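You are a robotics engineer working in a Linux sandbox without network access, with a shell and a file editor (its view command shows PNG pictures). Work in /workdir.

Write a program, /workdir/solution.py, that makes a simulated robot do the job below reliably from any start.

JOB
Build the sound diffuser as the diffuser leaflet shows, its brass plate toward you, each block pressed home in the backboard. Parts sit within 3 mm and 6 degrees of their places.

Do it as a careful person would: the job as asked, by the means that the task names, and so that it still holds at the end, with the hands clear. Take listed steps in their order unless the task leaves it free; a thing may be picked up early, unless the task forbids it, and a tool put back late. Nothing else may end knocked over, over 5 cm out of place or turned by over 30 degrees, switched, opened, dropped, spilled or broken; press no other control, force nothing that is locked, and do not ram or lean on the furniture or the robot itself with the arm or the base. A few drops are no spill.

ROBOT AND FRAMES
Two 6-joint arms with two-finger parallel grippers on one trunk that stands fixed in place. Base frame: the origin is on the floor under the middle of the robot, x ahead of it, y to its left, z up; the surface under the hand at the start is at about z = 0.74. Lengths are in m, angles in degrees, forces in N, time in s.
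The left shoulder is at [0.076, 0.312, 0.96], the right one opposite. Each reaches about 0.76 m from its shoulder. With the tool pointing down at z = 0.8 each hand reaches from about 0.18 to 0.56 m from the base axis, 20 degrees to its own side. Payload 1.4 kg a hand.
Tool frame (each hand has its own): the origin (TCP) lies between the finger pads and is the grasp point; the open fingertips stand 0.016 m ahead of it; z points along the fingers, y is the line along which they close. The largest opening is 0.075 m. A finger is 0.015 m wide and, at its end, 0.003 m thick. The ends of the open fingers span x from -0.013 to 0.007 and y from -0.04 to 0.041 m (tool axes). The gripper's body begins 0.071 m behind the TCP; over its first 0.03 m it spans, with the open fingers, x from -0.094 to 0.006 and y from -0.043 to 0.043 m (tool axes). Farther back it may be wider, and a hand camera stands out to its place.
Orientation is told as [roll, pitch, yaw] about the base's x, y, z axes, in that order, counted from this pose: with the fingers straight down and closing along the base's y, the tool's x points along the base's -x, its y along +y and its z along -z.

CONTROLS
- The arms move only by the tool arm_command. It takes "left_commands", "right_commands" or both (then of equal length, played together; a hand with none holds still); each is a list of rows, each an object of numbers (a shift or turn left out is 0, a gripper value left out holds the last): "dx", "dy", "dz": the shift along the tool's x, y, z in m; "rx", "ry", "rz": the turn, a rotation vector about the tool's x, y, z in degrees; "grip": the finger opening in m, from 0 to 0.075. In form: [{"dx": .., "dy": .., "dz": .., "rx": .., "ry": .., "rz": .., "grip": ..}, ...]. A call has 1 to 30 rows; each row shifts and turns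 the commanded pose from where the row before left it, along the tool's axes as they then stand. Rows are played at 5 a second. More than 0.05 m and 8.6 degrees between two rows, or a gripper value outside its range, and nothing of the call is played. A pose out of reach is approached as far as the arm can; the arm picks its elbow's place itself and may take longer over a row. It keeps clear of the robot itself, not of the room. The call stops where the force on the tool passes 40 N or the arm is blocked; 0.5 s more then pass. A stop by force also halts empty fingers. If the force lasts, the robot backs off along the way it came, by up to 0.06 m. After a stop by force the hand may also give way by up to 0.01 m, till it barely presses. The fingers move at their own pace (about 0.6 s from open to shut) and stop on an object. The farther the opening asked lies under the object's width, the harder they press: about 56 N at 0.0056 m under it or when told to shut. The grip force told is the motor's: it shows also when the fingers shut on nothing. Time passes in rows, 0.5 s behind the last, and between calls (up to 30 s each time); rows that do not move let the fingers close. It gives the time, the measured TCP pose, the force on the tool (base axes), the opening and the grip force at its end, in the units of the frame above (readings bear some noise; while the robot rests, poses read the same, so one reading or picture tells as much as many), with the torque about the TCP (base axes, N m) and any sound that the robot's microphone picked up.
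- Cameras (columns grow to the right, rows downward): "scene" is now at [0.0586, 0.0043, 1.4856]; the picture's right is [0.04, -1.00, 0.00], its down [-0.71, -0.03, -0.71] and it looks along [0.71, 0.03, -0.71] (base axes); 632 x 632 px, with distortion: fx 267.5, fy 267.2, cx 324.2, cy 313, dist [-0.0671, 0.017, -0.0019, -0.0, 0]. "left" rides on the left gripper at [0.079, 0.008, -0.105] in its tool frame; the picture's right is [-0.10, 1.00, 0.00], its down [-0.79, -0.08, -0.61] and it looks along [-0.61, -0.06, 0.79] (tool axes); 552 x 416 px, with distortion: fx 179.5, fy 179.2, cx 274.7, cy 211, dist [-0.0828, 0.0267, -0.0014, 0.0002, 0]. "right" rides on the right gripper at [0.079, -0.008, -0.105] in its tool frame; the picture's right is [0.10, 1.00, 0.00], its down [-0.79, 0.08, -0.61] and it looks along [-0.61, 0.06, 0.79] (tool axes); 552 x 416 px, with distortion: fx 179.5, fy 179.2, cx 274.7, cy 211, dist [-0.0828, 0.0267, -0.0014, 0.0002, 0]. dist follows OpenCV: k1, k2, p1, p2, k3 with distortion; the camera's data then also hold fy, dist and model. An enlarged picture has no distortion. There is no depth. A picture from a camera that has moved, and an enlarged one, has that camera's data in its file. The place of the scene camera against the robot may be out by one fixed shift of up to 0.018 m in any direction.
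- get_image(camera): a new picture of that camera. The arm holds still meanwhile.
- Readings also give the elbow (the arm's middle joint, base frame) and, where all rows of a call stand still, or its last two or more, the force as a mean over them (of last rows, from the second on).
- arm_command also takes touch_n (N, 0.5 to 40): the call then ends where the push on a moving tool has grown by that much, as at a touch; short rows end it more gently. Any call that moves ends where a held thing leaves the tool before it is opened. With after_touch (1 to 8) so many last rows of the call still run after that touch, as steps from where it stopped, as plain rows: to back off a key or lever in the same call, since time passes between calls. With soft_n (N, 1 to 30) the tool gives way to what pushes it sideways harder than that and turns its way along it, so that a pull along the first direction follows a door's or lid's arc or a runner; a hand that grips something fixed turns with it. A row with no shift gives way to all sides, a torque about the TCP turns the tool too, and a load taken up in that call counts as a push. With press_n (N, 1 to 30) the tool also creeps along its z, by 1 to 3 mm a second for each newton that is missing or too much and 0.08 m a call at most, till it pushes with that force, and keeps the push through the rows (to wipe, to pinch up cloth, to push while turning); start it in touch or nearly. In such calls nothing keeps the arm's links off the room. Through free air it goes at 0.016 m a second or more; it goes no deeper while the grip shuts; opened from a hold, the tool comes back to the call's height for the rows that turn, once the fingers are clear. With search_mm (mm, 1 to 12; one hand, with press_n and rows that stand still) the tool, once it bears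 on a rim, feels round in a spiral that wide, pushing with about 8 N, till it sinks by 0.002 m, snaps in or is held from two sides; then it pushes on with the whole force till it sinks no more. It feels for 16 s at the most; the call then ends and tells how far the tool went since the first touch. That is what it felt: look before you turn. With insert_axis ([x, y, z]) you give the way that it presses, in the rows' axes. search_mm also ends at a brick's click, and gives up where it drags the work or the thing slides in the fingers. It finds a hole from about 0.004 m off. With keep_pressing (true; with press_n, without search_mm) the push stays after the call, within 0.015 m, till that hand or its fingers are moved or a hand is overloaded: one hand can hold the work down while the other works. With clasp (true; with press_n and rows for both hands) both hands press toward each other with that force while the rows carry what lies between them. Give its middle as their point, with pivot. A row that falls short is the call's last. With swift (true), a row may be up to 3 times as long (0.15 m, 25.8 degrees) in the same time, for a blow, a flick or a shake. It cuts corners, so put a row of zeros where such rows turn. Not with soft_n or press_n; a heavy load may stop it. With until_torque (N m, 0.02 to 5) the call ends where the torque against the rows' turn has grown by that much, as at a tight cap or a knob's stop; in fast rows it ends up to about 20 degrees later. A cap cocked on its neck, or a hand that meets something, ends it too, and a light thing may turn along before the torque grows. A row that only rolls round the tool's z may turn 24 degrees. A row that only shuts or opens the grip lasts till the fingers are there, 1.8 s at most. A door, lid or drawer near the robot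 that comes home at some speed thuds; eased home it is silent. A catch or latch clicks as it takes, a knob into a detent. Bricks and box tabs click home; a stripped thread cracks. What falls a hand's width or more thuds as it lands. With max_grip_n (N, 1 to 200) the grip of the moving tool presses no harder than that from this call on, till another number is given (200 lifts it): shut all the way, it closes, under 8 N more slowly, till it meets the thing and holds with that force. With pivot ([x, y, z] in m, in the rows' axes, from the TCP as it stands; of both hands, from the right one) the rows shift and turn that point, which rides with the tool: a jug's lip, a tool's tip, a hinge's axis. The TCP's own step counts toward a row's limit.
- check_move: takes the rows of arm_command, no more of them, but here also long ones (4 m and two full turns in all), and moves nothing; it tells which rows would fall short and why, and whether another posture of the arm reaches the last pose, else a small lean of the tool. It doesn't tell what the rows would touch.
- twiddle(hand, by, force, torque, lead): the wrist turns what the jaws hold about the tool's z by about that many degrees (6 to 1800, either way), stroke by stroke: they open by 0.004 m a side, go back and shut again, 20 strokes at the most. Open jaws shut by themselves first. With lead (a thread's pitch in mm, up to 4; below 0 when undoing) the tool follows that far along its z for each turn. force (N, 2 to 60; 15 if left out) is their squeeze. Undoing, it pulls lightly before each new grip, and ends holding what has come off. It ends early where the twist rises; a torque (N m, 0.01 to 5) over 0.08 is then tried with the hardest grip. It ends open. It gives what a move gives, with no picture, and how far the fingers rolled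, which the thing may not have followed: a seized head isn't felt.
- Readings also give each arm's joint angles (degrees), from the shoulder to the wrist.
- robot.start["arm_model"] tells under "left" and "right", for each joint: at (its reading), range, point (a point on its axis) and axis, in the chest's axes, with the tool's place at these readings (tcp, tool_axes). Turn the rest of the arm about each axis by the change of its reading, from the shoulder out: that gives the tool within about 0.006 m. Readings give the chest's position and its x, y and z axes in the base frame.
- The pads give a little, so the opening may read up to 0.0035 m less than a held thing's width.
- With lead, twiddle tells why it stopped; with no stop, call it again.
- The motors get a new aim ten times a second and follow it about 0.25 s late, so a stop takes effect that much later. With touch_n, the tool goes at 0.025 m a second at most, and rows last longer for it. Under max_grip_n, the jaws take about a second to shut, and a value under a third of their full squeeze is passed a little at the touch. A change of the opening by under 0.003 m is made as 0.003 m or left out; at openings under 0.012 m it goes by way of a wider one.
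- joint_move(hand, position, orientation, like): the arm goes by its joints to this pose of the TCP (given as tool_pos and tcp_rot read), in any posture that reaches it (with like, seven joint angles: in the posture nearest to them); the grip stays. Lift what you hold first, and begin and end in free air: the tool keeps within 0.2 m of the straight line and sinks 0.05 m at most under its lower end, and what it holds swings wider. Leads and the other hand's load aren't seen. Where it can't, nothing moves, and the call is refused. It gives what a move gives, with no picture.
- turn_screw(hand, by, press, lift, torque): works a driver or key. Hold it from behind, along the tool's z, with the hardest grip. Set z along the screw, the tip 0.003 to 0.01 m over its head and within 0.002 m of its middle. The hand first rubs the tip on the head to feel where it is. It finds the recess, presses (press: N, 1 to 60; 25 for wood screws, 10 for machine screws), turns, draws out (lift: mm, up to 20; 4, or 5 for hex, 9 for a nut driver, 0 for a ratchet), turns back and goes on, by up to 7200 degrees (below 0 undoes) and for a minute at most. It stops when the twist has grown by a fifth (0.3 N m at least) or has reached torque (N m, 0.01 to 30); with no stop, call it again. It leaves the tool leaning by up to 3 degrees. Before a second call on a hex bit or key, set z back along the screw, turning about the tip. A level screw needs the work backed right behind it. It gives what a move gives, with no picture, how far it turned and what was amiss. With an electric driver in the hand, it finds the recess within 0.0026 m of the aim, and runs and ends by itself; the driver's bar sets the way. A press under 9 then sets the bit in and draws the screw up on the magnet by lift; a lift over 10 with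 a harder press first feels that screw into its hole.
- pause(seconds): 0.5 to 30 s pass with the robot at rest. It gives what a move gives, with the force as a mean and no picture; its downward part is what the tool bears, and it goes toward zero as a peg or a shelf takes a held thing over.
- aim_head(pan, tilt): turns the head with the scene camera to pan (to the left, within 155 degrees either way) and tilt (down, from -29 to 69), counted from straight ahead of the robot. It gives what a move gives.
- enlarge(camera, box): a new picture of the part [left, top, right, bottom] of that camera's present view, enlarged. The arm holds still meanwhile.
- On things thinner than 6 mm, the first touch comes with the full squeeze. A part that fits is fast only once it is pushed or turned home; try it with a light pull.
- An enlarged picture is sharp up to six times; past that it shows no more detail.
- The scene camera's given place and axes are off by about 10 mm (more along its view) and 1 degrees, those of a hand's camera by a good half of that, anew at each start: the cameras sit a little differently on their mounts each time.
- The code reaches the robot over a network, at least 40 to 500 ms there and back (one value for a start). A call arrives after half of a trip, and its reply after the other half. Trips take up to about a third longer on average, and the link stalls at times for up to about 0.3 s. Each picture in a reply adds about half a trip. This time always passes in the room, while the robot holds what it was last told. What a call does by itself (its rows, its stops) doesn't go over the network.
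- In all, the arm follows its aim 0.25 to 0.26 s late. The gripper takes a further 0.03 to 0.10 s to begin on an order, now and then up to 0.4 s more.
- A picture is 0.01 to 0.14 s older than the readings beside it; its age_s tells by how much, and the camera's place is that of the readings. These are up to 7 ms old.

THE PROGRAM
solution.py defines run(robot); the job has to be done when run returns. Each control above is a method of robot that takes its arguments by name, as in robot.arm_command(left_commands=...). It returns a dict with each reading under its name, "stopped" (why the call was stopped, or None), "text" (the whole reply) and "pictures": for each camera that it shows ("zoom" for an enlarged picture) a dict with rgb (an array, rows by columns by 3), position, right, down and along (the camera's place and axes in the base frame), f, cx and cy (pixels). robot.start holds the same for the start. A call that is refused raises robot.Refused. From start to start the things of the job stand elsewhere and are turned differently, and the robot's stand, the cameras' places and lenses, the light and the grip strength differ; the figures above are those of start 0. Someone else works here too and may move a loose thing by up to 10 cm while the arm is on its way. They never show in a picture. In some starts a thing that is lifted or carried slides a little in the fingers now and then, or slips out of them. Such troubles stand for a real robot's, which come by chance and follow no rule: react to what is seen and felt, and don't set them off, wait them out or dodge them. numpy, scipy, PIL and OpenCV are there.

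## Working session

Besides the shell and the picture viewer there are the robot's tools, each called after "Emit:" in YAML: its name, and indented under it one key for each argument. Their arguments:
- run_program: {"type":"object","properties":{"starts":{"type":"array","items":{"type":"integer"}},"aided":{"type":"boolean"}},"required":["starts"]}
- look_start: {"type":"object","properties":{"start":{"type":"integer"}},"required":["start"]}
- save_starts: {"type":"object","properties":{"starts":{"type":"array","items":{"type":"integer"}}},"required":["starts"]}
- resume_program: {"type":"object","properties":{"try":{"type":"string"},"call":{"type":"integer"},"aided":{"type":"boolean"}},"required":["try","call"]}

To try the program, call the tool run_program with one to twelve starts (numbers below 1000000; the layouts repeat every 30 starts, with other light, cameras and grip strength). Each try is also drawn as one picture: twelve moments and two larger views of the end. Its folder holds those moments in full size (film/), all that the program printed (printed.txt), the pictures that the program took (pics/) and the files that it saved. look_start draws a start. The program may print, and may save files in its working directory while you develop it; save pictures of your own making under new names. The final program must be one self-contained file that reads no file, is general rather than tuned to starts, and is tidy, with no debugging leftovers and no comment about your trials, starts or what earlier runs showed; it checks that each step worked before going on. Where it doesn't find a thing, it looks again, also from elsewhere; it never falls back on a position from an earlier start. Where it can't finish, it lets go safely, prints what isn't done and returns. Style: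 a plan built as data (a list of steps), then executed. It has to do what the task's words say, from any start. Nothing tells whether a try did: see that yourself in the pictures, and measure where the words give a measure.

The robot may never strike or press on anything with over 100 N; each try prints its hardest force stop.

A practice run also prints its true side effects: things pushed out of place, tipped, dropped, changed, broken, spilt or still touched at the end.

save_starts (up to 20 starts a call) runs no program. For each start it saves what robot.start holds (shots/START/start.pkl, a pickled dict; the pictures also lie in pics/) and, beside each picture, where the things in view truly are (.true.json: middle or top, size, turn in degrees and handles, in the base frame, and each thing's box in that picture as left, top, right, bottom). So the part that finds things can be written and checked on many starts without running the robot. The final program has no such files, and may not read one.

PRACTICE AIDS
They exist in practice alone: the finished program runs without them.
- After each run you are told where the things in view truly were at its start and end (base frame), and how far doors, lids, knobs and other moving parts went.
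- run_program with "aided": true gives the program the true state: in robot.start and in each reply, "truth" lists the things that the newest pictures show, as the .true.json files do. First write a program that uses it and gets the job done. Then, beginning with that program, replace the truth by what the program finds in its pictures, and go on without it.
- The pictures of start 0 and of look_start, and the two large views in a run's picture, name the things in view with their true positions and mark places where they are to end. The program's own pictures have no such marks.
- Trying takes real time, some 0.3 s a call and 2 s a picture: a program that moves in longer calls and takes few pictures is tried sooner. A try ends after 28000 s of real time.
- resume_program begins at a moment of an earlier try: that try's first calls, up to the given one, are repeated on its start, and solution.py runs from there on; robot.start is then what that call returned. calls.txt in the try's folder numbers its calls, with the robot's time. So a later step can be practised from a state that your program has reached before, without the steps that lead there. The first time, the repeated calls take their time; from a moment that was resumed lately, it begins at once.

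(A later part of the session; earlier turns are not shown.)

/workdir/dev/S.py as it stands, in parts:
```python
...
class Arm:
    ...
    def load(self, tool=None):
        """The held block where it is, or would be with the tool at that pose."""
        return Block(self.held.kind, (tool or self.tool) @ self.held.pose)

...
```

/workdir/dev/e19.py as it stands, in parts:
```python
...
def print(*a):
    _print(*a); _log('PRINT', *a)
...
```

```bash
cd /workdir; sed -n 255,292p runs/042_start108/log.txt | cut -c1-330; echo ......; sed -n 438,502p runs/042_start108/log.txt | cut -c1-300
```

```text
[ 204  363.2]   move left 5 to [356.8 -44.4 910.2] miss [-1.8  0.2 -1.2] F [-1.1  1.6 -0.7] gap 0.0742 
[ 205  363.2]   look left 0.2s sup 0.86 n 267 err [ 34.6 -10.4   0.3] [ 0.2 -0.3  0. ] low [] 
[ 205  363.2]  find_loose 1.0s [('m', 'FALLEN', [366, -43, 760], [-1.0, 0.01, -0.0])]
[ 205  363.2] examine 1.2s ('m', 'FALLEN', [367, -44, 760], [-1.0, 0.0, 0.0])  -> [('m', 'FALLEN', [366, -43, 760], [-1.0, 0.01, -0.0])] 
[ 205  363.2] choose ('medium', (2, 2)) 4.1s left ('m', 'FALLEN', [366, -43, 760], [-1.0, 0.01, -0.0]) yaw -0 slant 45 z [0.71, -0.0, -0.71] tib [ 4.9 -0.  42.4] open 0.055999999999999994 cost 6.0 near -0.05
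[ 205  363.2] pick
[ 206  370.7]   move left 1 to [348.4 -42.7 897. ] miss [-2.8 -0.1 -1.1] F [ 2.  -1.4  0.3] gap 0.0563 
[ 207  370.7]   look left 0.2s sup 0.85 n 385 err [ 34.5 -11.3  -3.4] [0.3 0.3 0.1] low [] 
[ 208  372.6]    !! OUT OF REACH left hand out of reach, approached as far as the arm can: row 4 (row 4: the arm would meet the robot's body; short by 0.005 m and 0.0 degrees)
[ 208  372.6] PRINT Seat the medium block of row 3, column 3: the left arm was sent out of reach
[ 208  372.6] regroup
[ 209  373.7]   move left 1 to [347.5 -41.  860.8] miss [-0.5  1.7 -9.8] F [ 0.3  0.9 -0.1] gap 0.0563 
[ 210  377.7]   move left 7 to [ 300.  400. 1000.] miss [-0.5 -0.6 -1.8] F [-0.2 -1.2 -1.2] gap 0.0563 
[ 211  377.7] survey 0.2s board [525.1 -46.5 772. ] 0.6 [('t', 458, -303, 762, -5), ('e', 539, 208, 762, 3), ('e', 618, 208, 762, 1), ('e', 517, -377, 762, 7), ('t', 520, 284, 762, 1), ('t', 369, -462, 752, 1), ('t', 369, -342, 752, 1), ('m', 'FALLEN', [366, -43, 760], [-1.0, 0.01, -0.0])] lacking {}
[ 211  377.7] search_by_hand
[ 211  377.7] choose ('medium', (2, 2)) 4.7s right ('m', 'FALLEN', [366, -43, 760], [-1.0, 0.01, -0.0]) yaw -0 slant 45 z [0.71, -0.0, -0.71] tib [ 4.9  0.  17.4] open 0.055999999999999994 cost 7.9 near -0.05
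[ 211  377.7] pick
[ 212  386.1]   move right 4 to [373.9 -43.2 897. ] miss [-1.1  0.1 -1. ] F [-0.5 -2.   0.9] gap 0.0562 
[ 213  386.1]   look right 0.2s sup 0.82 n 394 err [  6.9 -11.1  -0.7] [-0.4 -0.2  0.6] low [] 
[ 214  388.5]   move right 1 to [374.2 -43.3 805.4] miss [-2.8 -1.9 -2.5] F [-0.1  1.   1.8] gap 0.0562 
[ 215  388.5]   look right 0.2s sup 0.82 n 321 err [  8.2 -11.5  -0.9] [-0.5 -0.6  0.4] low [] 
[ 216  390.8]   move right 1 to [373.8 -43.1 765.6] miss [ 0.3 -2.4 -0.7] F [0.2 0.6 0. ] gap 0.0562 
[ 217  392.3]   grip 0.0 0.0392 51.2 F [-0.7  0.7  2.3]
[ 217  392.3] put_down
[ 217  392.3] place_for 0.1s ('m', 367, -104, 752, -90) yaw -90 slant 38 z [0.0, 0.62, -0.79] cost 5.7
[ 218  393.7]   move right 1 to [374.6 -45.1 793.1] miss [3.9 4.9 4.3] F [-0.5  1.  -1.6] gap 0.0392 held off [-87.8   7.6  20.2] rot [  0.1 -90.8  -1.6] tcp-in-block [ 5.4 -0.  16.6]
[ 219  400.2]   move right 19 to [ 367.  -106.4  795.7] miss [ 0.2 -0.1 -0.9] F [1.  0.1 0.1] gap 0.0392 held off [-116.3  -13.2    5.6] rot [ -5.2  -6.2 -90.1] tcp-in-block [ 5.4 -0.  16.6]
[ 221  401.8]   move right 1 to [ 366.7 -106.2  781. ] miss [1.6 0.5 0.8] F [-1.9  0.9  1.1] gap 0.0392 held off [-114.9  -12.5   -7.7] rot [ -5.2  -5.6 -90.5] tcp-in-block [ 5.3 -0.4 17. ]
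[ 222  403.4]   move right 1 to [ 366.7 -106.2  768. ] miss [0.9 1.7 2.7] F [-2.2 -0.6  2.6] gap 0.0392 held off [-115.7  -11.   -18.8] rot [ -4.7  -4.9 -90.4] tcp-in-block [ 5.3 -0.4 17. ]
[ 223  404.5]   grip 0.06 0.0602 0.0 F [-0.9 -0.4  0.7]
[ 223  404.5] put at ('m', 367, -104, 752, -90)
[ 224  405.4]   move right 1 to [ 368.  -104.4  783.1] miss [ 0.2  0.  -2.5] F [ 0.5  0.6 -1. ] gap 0.0602 
[ 225  409.7]   move right 4 to [ 356.7 -104.4  927.5] miss [-1.6  0.1 -0.8] F [ 0.2 -0.3 -2. ] gap 0.0742 
[ 226  409.7]   look right 0.2s sup 0.86 n 315 err [ 7.7 -9.3  0.2] [-0.  -0.4  0. ] low [] 
[ 226  409.7]  find_loose 1.1s [('m', 369, -102, 752, -90)]
[ 226  409.7] examine 1.3s ('m', 367, -104, 752, -90)  -> [('m', 369, -102, 752, -90)] 
[ 226  409.7] choose ('medium', (2, 2)) 0.1s right ('m', 369, -102, 752, -90) yaw 0 slant 20 z [0.34, 0.0, -0.94] tib [-5.  0. 40.] open 0.052 cost -1.0 near None
[ 226  409.7] pick
......
[ 349  571.6]   push 4 [ 0.4  0.2 -4. ] F [-1.2 -0.1  9.3] T [-0.5  1.9  0.6] held off [-0.3 -0.  -0.6] rot [-0.2 -0.1 -0. ] tcp-in-block [-2.7 -0.3 72.6]
[ 350  572.8]   push 1 [0. 0. 0.] F [-0.2  0.   1.8] T [-0.6  2.2 -0.5] held off [0.4 0.3 0.7] rot [-0.1 -0.3 -0.1] tcp-in-block [-2.7 -0.3 72.6]
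[ 351  573.8]   grip 0.052 0.0524 0.1 F [ 0.8 -0.5 -0.3]
[ 351  573.8] choose ('extra tall', (0, 2)) 0.3s left ('e', 538, 209, 762, 6) yaw 6 slant 40 z [0.64, 0.06, -0.77] tib [-5.  0. 90.] open 0.052 cost 4.5 near None
[ 351  573.8] pick
[ 352  575.2]   move right 1 to [480.9 -88.8 879.3] miss [ 2.9  1.8 -0.1] F [-0.7  0.1  0.2] gap 0.0524 
[ 353  578.3]   move right 5 to [ 300. -400. 1000.] miss [-0.1 -1.6  1. ] F [ 0.3  0.5 -1.2] gap 0.0524 
[ 354  581.1]   move left 4 to [532.6 208.2 909.7] miss [-0.3 -0.5  0.2] F [-2.3  0.9 -0.3] gap 0.0524 
[ 355  581.1]   look left 0.2s sup 0.94 n 157 err [ 31.  -13.4  -1.6] [-0.3 -0.5  0.5] low [] 
[ 356  582.8]   move left 1 to [532.4 207.8 887.7] miss [-2.7  2.1 -3.4] F [ 0.  -0.5  0.2] gap 0.0524 
[ 357  582.8]   look left 0.1s sup 0.93 n 165 err [ 31.1 -15.8  -1.6] [-0.2 -0.5  0.4] low [] 
[ 358  584.8]   move left 1 to [532.  207.8 853. ] miss [-1.3 -1.3 -1.1] F [ 0.3 -0.7  0.6] gap 0.0524 
[ 359  586.4]   grip 0.0 0.0395 51.1 F [-0.6 -0.6  1. ]
[ 359  586.4] lower
[ 360  587.6]   move left 1 to [531.2 206.7 880.1] miss [ 3.9 -1.2  3.4] F [-1.1 -0.5 -0.8] gap 0.0395 held off [ 20.3 167.5  21.6] rot [-0.5 -1.1  3.9] tcp-in-block [-5.9 -0.  90. ]
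[ 361  591.1]   move left 6 to [561.2 -46.1 951.7] miss [-3.7 -2.4 -5. ] F [-2.7  2.2 -3.2] gap 0.0395 held off [-4.3 -2.5 84.7] rot [-0.1  0.4 -0.3] tcp-in-block [-5.9 -0.  90. ]
[ 362  591.1]   look left 0.4s sup 0.88 n 264 err [ 24.2  -4.9 -20.3] [ 1.7  1.9 -0.1] low [] held off [-15.3   9.2  68.4] rot [ 2.7  1.7 -0.4] tcp-in-block [-5.1  0.3 91.2]
[ 363  593.0]   move left 1 to [561.5 -44.6 918.2] miss [-1.4 -0.7  0.8] F [ 3.1 -3.3 -0.1] gap 0.0395 held off [-1.9  0.5 55.8] rot [-0.1  0.   0.1] tcp-in-block [-5.1  0.3 91.2]
[ 364  593.0]   look left 0.2s sup 0.90 n 188 err [ 28.3 -11.9  -6.4] [ 0.1  0.1 -0.3] low [] held off [ 4.9 -9.8 70.6] rot [-1.6 -1.9 -0.2] tcp-in-block [-4.7  0.4 91.2]
[ 365  594.5]   move left 1 to [564.4 -52.9 949.5] miss [ 0.6 -0.8  4.5] F [-4.4  2.7 -1.6] gap 0.0395 held off [  7.  -12.   91.2] rot [-2.5 -2.9 -0.2] tcp-in-block [-4.7  0.4 91.2]
[ 366  595.9]   move left 1 to [561.7 -43.9 938.7] miss [-0.5 -1.7  2.4] F [-1.8  1.8 -1.7] gap 0.0395 held off [-0.8 -0.1 78. ] rot [-0.2 -0.3 -0.1] tcp-in-block [-4.7  0.4 91.2]
[ 367  595.9]   look left 0.2s sup 0.92 n 182 err [ 27.8 -10.8  -5.1] [-0.1 -0.2 -0.3] low [] held off [-1.   0.3 80.6] rot [-0.4 -0.7 -0.1] tcp-in-block [-4.4  0.4 91.1]
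[ 368  597.8] PRINT Seat the extra tall block of row 1, column 3: the left hand ended far from where it was sent
[ 368  597.8] regroup
[ 370  599.2] PRINT Seat the extra tall block of row 1, column 3: the left hand ended far from where it was sent
[ 370  599.2] regroup
[ 372  606.1] PRINT Seat the extra tall block of row 1, column 3: the left hand ended far from where it was sent
[ 372  606.1] regroup
[ 374  607.7]   move left 1 to [300. 400. 890.] miss [-0.8  1.4 -0.5] F [ 0.1  1.7 -1.2] gap 0.0395 held off [-196.9  368.3   27.8] rot [ 1.5 14.  -1.1] tcp-in-block [-4.6  0.3 91.3]
[ 375  607.7] survey 0.2s board [525.5 -46.2 772. ] 0.6 [('e', 617, 207, 762, 2), ('e', 518, -378, 762, 6)] lacking {}
[ 375  607.7] search_by_hand
[ 375  607.7] lower
[ 376  614.4]   move left 10 to [563.  -45.4 945.8] miss [ 0.8 -3.9  6.2] F [-2.9  3.2 -2.1] gap 0.0395 held off [ 1.7 -5.5 88.7] rot [-1.  -0.6 -0.2] tcp-in-block [-4.6  0.3 91.3]
[ 377  614.4]   look left 0.4s sup 0.90 n 298 err [ 19.2   0.5 -36.3] [ 3.1  3.7 -0.1] low [] held off [-16.7  12.   57.1] rot [ 2.   3.2 -0.3] tcp-in-block [-4.3  0.4 91.1]
[ 378  616.3]   move left 1 to [551.5 -36.7 929.1] miss [-1.   1.2 -2.4] F [-3.3  1.6 -2.4] gap 0.0395 held off [-17.9  13.8  63.7] rot [ 2.4  3.3 -0.1] tcp-in-block [-4.3  0.4 91.1]
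[ 379  617.7]   move left 1 to [562.7 -44.2 918.1] miss [-1.8  3.1 -0.8] F [ 3.6 -2.3  0. ] gap 0.0395 held off [-3.1  5.8 54.2] rot [0.9 0.6 0.2] tcp-in-block [-4.3  0.4 91.1]
[ 380  617.7] PRINT Seat the extra tall block of row 1, column 3: the left hand's picture does not show the things where they were
[ 380  617.7] regroup
[ 382  620.5]   move left 1 to [562.3 -42.6 953.1] miss [ -9.8   8.  -31. ] F [-2.2  2.4 -2.6] gap 0.0395 held off [-16.4  16.2  58.9] rot [3.3 3.5 0.3] tcp-in-block [-4.2  0.3 91.2]
[ 383  627.0]   move left 10 to [300. 400. 890.] miss [-1.4  0.5  2.7] F [-0.8 -0.6 -0.2] gap 0.0395 held off [-198.7  366.6   31.2] rot [ 1.3 14.2 -0.4] tcp-in-block [-4.2  0.3 91.2]
[ 384  627.0] survey 0.2s board [525.5 -46.2 772. ] 0.6 [('e', 618, 207, 762, 2), ('e', 518, -378, 762, 6)] lacking {}
[ 384  627.0] search_by_hand
[ 384  627.0] lower
[ 385  633.6]   move left 10 to [563.3 -45.5 945.7] miss [-3.6 -1.6 -5.3] F [-3.7  3.5 -1.8] gap 0.0395 held off [-4.3 -1.5 77.2] rot [ 0.   0.4 -0.3] tcp-in-block [-4.2  0.3 91.2]
[ 386  633.6]   look left 0.4s sup 0.90 n 286 err [ 24.1  -3.6 -22.9] [ 1.8  2.1 -0.1] low [] held off [-16.   11.   58.8] rot [ 2.   2.6 -0.3] tcp-in-block [-4.2  0.4 91.1]
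[ 387  635.4]   move left 1 to [551.5 -37.8 929.1] miss [-0.8  0.8 -1.4] F [-3.2  3.9 -1.5] gap 0.0395 held off [-17.2  12.3  64.6] rot [ 2.4  2.8 -0.2] tcp-in-block [-4.2  0.4 91.1]
[ 388  636.9]   move left 1 to [562.8 -44.2 918.1] miss [-0.8  2.3  2.5] F [ 2.8 -1.7 -0.5] gap 0.0395 held off [-1.   3.5 57.5] rot [-0.  -0.1 -0. ] tcp-in-block [-4.2  0.4 91.1]
[ 389  636.9]   look left 0.4s sup 0.91 n 167 err [ 29.9 -11.2  -4.9] [-0.2 -0.2 -0.4] low [] held off [ 8.6 -7.9 76.6] rot [-2.1 -2.5 -0.2] tcp-in-block [-4.1  0.4 91.2]
[ 390  639.5]   move left 1 to [562.9 -44.2 918.2] miss [-4.7  2.4 -5.5] F [-0.9  1.6 -2.5] gap 0.0395 held off [-6.3  4.3 49.5] rot [ 0.4  0.7 -0.2] tcp-in-block [-4.1  0.4 91.2]
[ 391  639.5]   look left 0.2s sup 0.87 n 288 err [ 30.  -11.9  -3.8] [ 0.  -0.4 -0.2] low [] held off [-6.1  3.8 51.4] rot [ 0.6  0.7 -0.1] tcp-in-block [-4.1  0.4 91.1]
[ 392  641.4]   move left 1 to [558.4 -42.7 929.1] miss [-2.4  1.4 -4.4] F [-1.6  2.4 -2.6] gap 0.0395 held off [-9.   5.8 61.6] rot [ 1.   1.  -0.1] tcp-in-block [-4.1  0.4 91.1]
[ 393  642.9]   move left 1 to [562.9 -44.2 918.1] miss [ -3.7   1.  -14.4] F [ 1.4 -1.2 -0.4] gap 0.0395 held off [-6.1  4.1 40.6] rot [ 1.1  1.2 -0.1] tcp-in-block [-4.1  0.4 91.1]
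[ 394  642.9]   look left 0.2s sup 0.87 n 310 err [ 29.5 -11.1  -4.8] [ 0.1 -0.2 -0.2] low [] held off [-6.6  4.1 40.2] rot [ 1.1  1.3 -0.2] tcp-in-block [-4.1  0.4 91. ]
[ 395  644.4]   move left 1 to [563.6 -46.6 893. ] miss [-2.3  1.7 -2.1] F [ 2.9 -2.1 -0.5] gap 0.0395 held off [-2.6  0.9 27.8] rot [0.2 0.3 0.2] tcp-in-block [-4.1  0.4 91. ]
[ 396  644.4]   look left 0.2s sup 0.85 n 336 err [ 30.  -11.8  -5.9] [ 0.2 -0.1 -0.2] low [] held off [-1.5 -0.8 27.2] rot [0.  0.4 0.2] tcp-in-block [-4.   0.4 91. ]
[ 397  646.4]   move left 1 to [563.7 -46.6 880. ] miss [-1.7  1.3 -0.9] F [ 2.5 -2.8 -0.6] gap 0.0395 held off [-2.1  0.9 16.1] rot [ 0.5  0.3 -0.1] tcp-in-block [-4.   0.4 91. ]
[ 398  646.4]   look left 0.2s sup 0.87 n 345 err [ 30.5 -11.9  -5.8] [ 0.  -0.1 -0.1] low [] held off [-1.1  0.  17.2] rot [0.3 0.3 0.1] tcp-in-block [-3.8  0.5 90.9]
[ 399  648.5]   move left 1 to [562.4 -45.4 866.9] miss [ 0.2  0.3 -0.8] F [ 3.1 -2.9 -0.7] gap 0.0395 held off [-0.8  0.4  3.2] rot [ 0.  -0.2  0.2] tcp-in-block [-3.8  0.5 90.9]
[ 400  648.5]   look left 0.2s sup 0.86 n 351 err [ 31.2 -12.1  -5.6] [ 0.1 -0.1 -0. ] low [] held off [ 0.  -0.   4.1] rot [ 0.  -0.3  0.1] tcp-in-block [-3.8  0.5 90.9]
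[ 400  648.5] press
[ 401  652.9]    !! arm_command ['heard: snap'] 
[ 401  652.9]   push 4 [ 0.4 -0.3 -4. ] F [-0.1  1.9  2.7] T [-0.9 -2.1 -1.2] held off [-3.5 -0.9 -6.3] rot [-0.1  0.1 -0.1] tcp-in-block [-3.8  0.5 90.9]
[ 402  654.0]   push 1 [0. 0. 0.] F [ 2.5 -0.9  2.8] T [ 0.9  0.7 -0.5] held off [-1.7 -1.4 -3.1] rot [-0.1 -0.3 -0. ] tcp-in-block [-3.8  0.5 90.9]
[ 403  655.1]   grip 0.052 0.0515 0.1 F [ 0.8 -1.5  0.9]
[ 403  655.1] choose ('extra tall', (1, 1)) 0.2s left ('e', 618, 208, 762, 2) yaw 2 slant 35 z [0.57, 0.02, -0.82] tib [-5.  0. 90.] open 0.052 cost 1.8 near None
```

```bash
cd /workdir; cat dev/p6_plan.py; ls runs/042_start108 | head -30
```

```text
# ---------------------------------------------------------------- room to move

OPEN, WIDE_OPEN = 0.052, 0.074
CLEAR = 0.014
TILTS = (20, 25, 30, 35, 40, 45, 50, 55)
MOST_SLANT = 56
ROBOT_BODY = Box(IDENTITY, np.array([0, -0.42, 0]), np.array([0.185, 0.42, 0.855]))


def skin(sections, step):
    """Points on the first face and the sides of a solid that is given as rectangular sections along z."""
    points = []
    for near, far in zip(sections, sections[1:]):
        for z, x0, y0, x1, y1 in np.linspace(near, far, int(abs(far[0] - near[0]) / step) + 2):
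            xs, ys = (np.linspace(a, b, int((b - a) / step) + 2) for a, b in ((x0, x1), (y0, y1)))
            points += [(x, y, z) for x in xs for y in ys if z == sections[0, 0] or x in (x0, x1) or y in (y0, y1)]
    return np.array(points)


@functools.lru_cache
def gripper_points(gap, side):
    """Points on the gripper and its camera, in the tool's axes."""
    left, right, body = gripper_parts(gap)
    camera = np.array([[-0.097, 0.086, -0.014, 0.091, 0.014], [-0.1145, 0.068, -0.014, 0.104, 0.014],
                       [-0.132, 0.081, -0.014, 0.087, 0.014]])
    stalk = np.array([[-0.112, 0.0, -0.008, 0.075, 0.008], [-0.13, 0.0, -0.008, 0.075, 0.008]])
    return np.vstack([skin(left, 0.006), skin(right, 0.006), skin(body, 0.02),
                      np.vstack([skin(camera, 0.007), skin(stalk, 0.012)]) + side * 0.008 * Y])


def block_points(block):
    parts = [np.array([[z, *box.low[:2], *box.high[:2]] for z in (box.low[2], box.high[2])]) for box in block.boxes()]
    return block.pose.apply(np.vstack([skin(sections, 0.01) for sections in parts]))


class Relief:
    """How high the things on the table stand at each spot, each of them grown by a margin."""

    ORIGIN, STEP, SHAPE = np.array([0.1, -0.7]), 0.001, (800, 1400)

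    def __init__(self, boxes, margin):
        self.heights = np.full(self.SHAPE, TABLE_Z + margin, np.float32)
        grown = [Box(box.pose, box.low - margin, box.high + margin).corners() for box in boxes]
        for corners in sorted(grown, key=lambda corners: corners[:, 2].max()):
            outline = cv2.convexHull(self.spots(corners)[:, ::-1].astype(np.int32))
            cv2.fillConvexPoly(self.heights, outline, float(corners[:, 2].max()))

    def spots(self, points):
        return np.round((points[..., :2] - self.ORIGIN) / self.STEP).astype(int)

    def under(self, points):
        spots = np.clip(self.spots(points), 0, np.array(self.SHAPE) - 1)
        return self.heights[spots[..., 0], spots[..., 1]]

    def lift(self, points):
        """How far the points have to be raised to be clear; negative where there is room to spare."""
        return float((self.under(points) - points[:, 2]).max())


def route(start, goal, points, relief, lowest=0.0):
    """Tool poses from the start up, over all that is in the way of the points, to a pose straight above the goal.

    Once clear of things, the route climbs on as it goes until it is at the lowest height that is asked for.
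    """
    twist = start.twist_to(goal)
    count = int(max(np.linalg.norm(twist[:2]) / 0.008, np.linalg.norm(twist[3:]) / np.radians(3))) + 1
    poses = [start.nudged(twist * k / count) for k in range(count + 1)]
    heights = np.array([pose.p[2] + relief.lift(pose.apply(points)) for pose in poses])
    heights[[0, -1]] = np.maximum(heights[[0, -1]], [start.p[2], goal.p[2]])
    climb = heights[0] + np.linspace(0, np.linalg.norm(twist[:2]), count + 1)
    heights = np.maximum(heights, np.minimum(climb, lowest))
    corners = [0]
    while corners[-1] < count:
        slopes = (heights[corners[-1] + 1:] - heights[corners[-1]]) / np.arange(1, count - corners[-1] + 1)
        corners.append(corners[-1] + 1 + np.nonzero(slopes > slopes.max() - 1e-5)[0][-1])
    heights = np.interp(np.arange(count + 1), corners, heights[corners])
    return [poses[k].shifted((heights[k] - poses[k].p[2]) * Z) for k in sorted({*corners, *range(0, count, 12)})]


def top_grips(kind):
    """Tool poses, in a block's axes, that hold it by its top; and what each costs, for upright and deep is best."""
    depths = (0.002, 0.010) if HEIGHTS[kind] > 0.03 else (0.002,)
    options = list(itertools.product(TILTS, depths))
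    return ([leaning([-0.005, 0, HEIGHTS[kind] - depth], tilt) for tilt, depth in options],
            np.array([((tilt - 20) / 10) ** 2 - 100 * depth for tilt, depth in options]))


def side_grips(kind):
    """Tool poses, in a block's axes, that hold it from any direction at either end or the middle; and their costs."""
    height = HEIGHTS[kind]
    levels = {0.0125, height / 2, height - 0.0125}
    options = list(itertools.product(range(-175, 180, 10), levels, (0.007, 0.013, 0.022)))
    return ([leaning([0, 0, along], tilt) @ Pose(np.eye(3), -back * Z) for tilt, along, back in options],
            np.array([(back / 0.008) ** 2 + 10 * (height - along) for _, along, back in options]))


def slant(tool):
    """By how many degrees the fingers do not point straight down."""
    return np.degrees(np.arccos(np.clip(-tool.R[2, 2], -1, 1)))


def awkwardness(tool):
    return (slant(tool) / 45) ** 4 + 0.7 * tool.yaw ** 2


def grounded(kind, pose):
    return pose.shifted(-Block(kind, pose).corners()[:, 2].min() * Z)


def ways_to_rest(kind, attitudes):
    """How a block rests on the origin in each attitude, how it may be let go to settle like that, and the cost."""
    most = 0.6 * np.arctan(TENON_SIDE / 2 / (TENON + 0.45 * HEIGHTS[kind]))
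    for attitude, share in itertools.product(attitudes, (0, -0.5, 0.5, -1, 1)):
        rest = grounded(kind, Pose(attitude, -attitude[:, 2] * HEIGHTS[kind] / 2))
        yield rest, grounded(kind, Pose(turn(share * most * attitude[:, 1]), np.zeros(3)) @ rest), 3 * share ** 2


def squared_up(held):
    """The pose of a block in the tool's axes after the fingers have shut on it: they turn it and centre it."""
    R = turn(np.cross(held.R[:, 1], Y))
    R = turn(np.cross(R @ held.R[:, 1], Y)) @ R
    return Pose(R @ held.R, R @ held.p * [1, 0, 1])


def quarter_turns(pose, count):
    return pose @ upright(0, 0, 0, count * np.pi / 2)


class Room:
    """Rates tool poses among a set of obstacles."""

    MARGINS = ((0.005, 0.0), (0.003, 1.0), (0.001, 2.5), (-0.001, 5.0), (-0.002, 7.0))

    def __init__(self, boxes):
        self.wide = Relief(boxes, CLEAR)
        self.tight = [Relief(boxes, margin) for margin, _ in self.MARGINS]

    def crowding(self, points):
        for relief, (_, cost) in zip(self.tight, self.MARGINS):
            if relief.lift(points) <= 0:
                return cost
        return np.inf

    def costs(self, arm, kind, pairs, opening=OPEN):
        """What it costs to bring the open tool straight down to a block and take that up, or the reverse.

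        Each pair is the block's pose and the tool's pose in the block's axes.
        """
        gripper, body = gripper_points(opening, arm.side), block_points(Block(kind, IDENTITY))
        tools = [pose @ grip for pose, grip in pairs]
        costs = np.array([self.crowding(tool.apply(gripper)) for tool in tools])
        fine = np.nonzero(np.isfinite(costs))[0]
        if len(fine):
            lifts = [max(self.wide.lift(np.vstack([tools[k].apply(gripper), pairs[k][0].apply(body)])), 0.03)
                     for k in fine]
            strain = arm.strain([tools[k] for k in fine] + [tools[k].shifted(z * Z) for k, z in zip(fine, lifts)])
            costs[fine] += strain[:len(fine)] + 0.5 * strain[len(fine):]
        return costs
calls.txt
film
film.png
log.txt
looks.pkl
moves.pkl
pics
printed.txt
solution.py
```

```bash
cd /workdir; export OMP_NUM_THREADS=1 OPENBLAS_NUM_THREADS=1; python3 - <<'E'
import pickle, numpy as np
np.set_printoptions(precision=1, suppress=True, linewidth=200)
M=pickle.load(open('runs/042_start108/moves.pkl','rb'))
for m in M:
    if 358<=m['n']<=400: print(m['n'], m['hand'], 'after', np.degrees(m['after']), 'aimed-after', np.degrees(m['aimed']-m['after']), 'miss', m['miss']*1e3)
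E
sed -n 360,396p runs/042_start108/calls.txt | cut -c1-200; ls runs/042_start108/pics | sed -n 1,400p | tail -80 | head -40
```

```text
358 left after [ 12.7  21.8 113.8  -0.9  99.8  13.3] aimed-after [-0.4  1.2  0.7 -0.9 -0.3 -0.2] miss [-1.3 -1.3 -1.1]
360 left after [ 12.7  18.6 110.7   4.1  99.8  13.3] aimed-after [-0.2 -1.5 -1.5  1.2 -0.1 -0.1] miss [ 3.9 -1.2  3.4]
361 left after [ 40.5  52.3  39.8  48.8 113.8  34. ] aimed-after [-0.   1.7 -3.8  1.5  1.   0.4] miss [-3.7 -2.4 -5. ]
363 left after [ 39.9  51.2  45.   41.4 113.   34.4] aimed-after [-0.4 -1.9  0.6 -1.9 -0.4  0.4] miss [-1.4 -0.7  0.8]
365 left after [ 39.9  50.9  41.3  44.  112.9  34.5] aimed-after [-0.3  2.7 -4.2  2.5 -0.1  0.2] miss [ 0.6 -0.8  4.5]
366 left after [ 39.5  52.5  39.9  47.2 112.8  34.2] aimed-after [-0.5  1.2 -1.6  0.3 -0.5 -0.6] miss [-0.5 -1.7  2.4]
374 left after [-32.5 -16.9 139.3  29.   76.6 -30.1] aimed-after [ 0.3  0.6  0.6 -1.4 -0.7  0.7] miss [-0.8  1.4 -0.5]
376 left after [ 39.6  54.   35.5  50.2 112.1  34.3] aimed-after [ 0.2  1.1 -1.1  0.3  1.   0.5] miss [ 0.8 -3.9  6.2]
378 left after [ 39.6  55.5  30.7  53.8 112.3  34.4] aimed-after [ 0.1  1.4 -3.   0.7  0.4  0.3] miss [-1.   1.2 -2.4]
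379 left after [ 39.6  53.4  38.2  45.2 113.1  34.3] aimed-after [ 0.1 -2.4  1.5 -3.2  0.6  0.3] miss [-1.8  3.1 -0.8]
382 left after [ 39.6  57.8  27.1  55.8 112.9  34.5] aimed-after [ 0.1  1.5 -2.6  1.3  0.5  0. ] miss [ -9.8   8.  -31. ]
383 left after [-32.3 -17.4 138.9  29.8  76.9 -29.3] aimed-after [-0.3  0.9  0.9 -0.3 -1.  -0.8] miss [-1.4  0.5  2.7]
385 left after [ 39.8  53.3  39.   48.8 112.4  34.3] aimed-after [ 0.1  1.8 -4.2  1.6  1.   0.5] miss [-3.6 -1.6 -5.3]
387 left after [ 39.8  54.3  35.1  52.1 112.6  34.3] aimed-after [ 0.   0.9 -1.6  0.1  0.5  0.3] miss [-0.8  0.8 -1.4]
388 left after [ 39.5  51.7  43.1  42.8 112.6  34.2] aimed-after [-0.2 -1.1 -0.6 -1.2  0.3  0.4] miss [-0.8  2.3  2.5]
390 left after [ 39.4  52.2  46.6  42.9 112.5  34.3] aimed-after [-0.4  2.  -2.2  1.3  0.4  0.2] miss [-4.7  2.4 -5.5]
392 left after [ 39.5  52.3  43.7  46.2 112.6  34.3] aimed-after [-0.3  1.6 -3.6  1.2  0.2  0. ] miss [-2.4  1.4 -4.4]
393 left after [ 39.4  53.5  46.3  42.7 112.5  34.3] aimed-after [-0.5  0.3 -0.6 -1.3 -0.5  0. ] miss [ -3.7   1.  -14.4]
395 left after [ 39.5  52.7  50.9  37.5 112.7  34.7] aimed-after [-0.3 -1.7 -0.3 -1.5  0.7  0.4] miss [-2.3  1.7 -2.1]
397 left after [ 39.5  52.7  53.3  35.  112.8  34.4] aimed-after [-0.2 -2.   0.5 -2.1  0.7 -0.4] miss [-1.7  1.3 -0.9]
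399 left after [ 39.5  52.3  57.3  30.8 113.   34.3] aimed-after [-0.2 -2.   0.3 -1.3  0.4 -0.2] miss [ 0.2  0.3 -0.8]
360 587.6 s arm_command
361 591.1 s arm_command
362 591.2 s enlarge
363 593.0 s arm_command
364 593.2 s enlarge
365 594.5 s arm_command
366 595.9 s arm_command
367 596.1 s enlarge
368 597.8 s arm_command
369 597.9 s enlarge
370 599.2 s arm_command
371 599.4 s enlarge
372 606.1 s arm_command
373 606.2 s enlarge
374 607.7 s arm_command
375 607.9 s enlarge
376 614.4 s arm_command
377 614.5 s enlarge
378 616.3 s arm_command
379 617.7 s arm_command
380 617.9 s enlarge
381 619.0 s enlarge
382 620.5 s arm_command
383 627.0 s arm_command
384 627.1 s enlarge
385 633.6 s arm_command
386 633.8 s enlarge
387 635.4 s arm_command
388 636.9 s arm_command
389 637.0 s enlarge
390 639.5 s arm_command
391 639.7 s enlarge
392 641.4 s arm_command
393 642.9 s arm_command
394 643.0 s enlarge
395 644.4 s arm_command
396 644.5 s enlarge
413_zoom.json
413_zoom.png
416_zoom.json
416_zoom.png
418_zoom.json
418_zoom.png
420_zoom.json
420_zoom.png
422_zoom.json
422_zoom.png
425_zoom.json
425_zoom.png
426_zoom.json
426_zoom.png
429_zoom.json
429_zoom.png
432_zoom.json
432_zoom.png
435_zoom.json
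435_zoom.png
437_zoom.json
437_zoom.png
440_zoom.json
440_zoom.png
442_zoom.json
442_zoom.png
444_zoom.json
444_zoom.png
446_zoom.json
446_zoom.png
452_zoom.json
452_zoom.png
454_zoom.json
454_zoom.png
460_zoom.json
460_zoom.png
462_zoom.json
462_zoom.png
464_zoom.json
464_zoom.png
```

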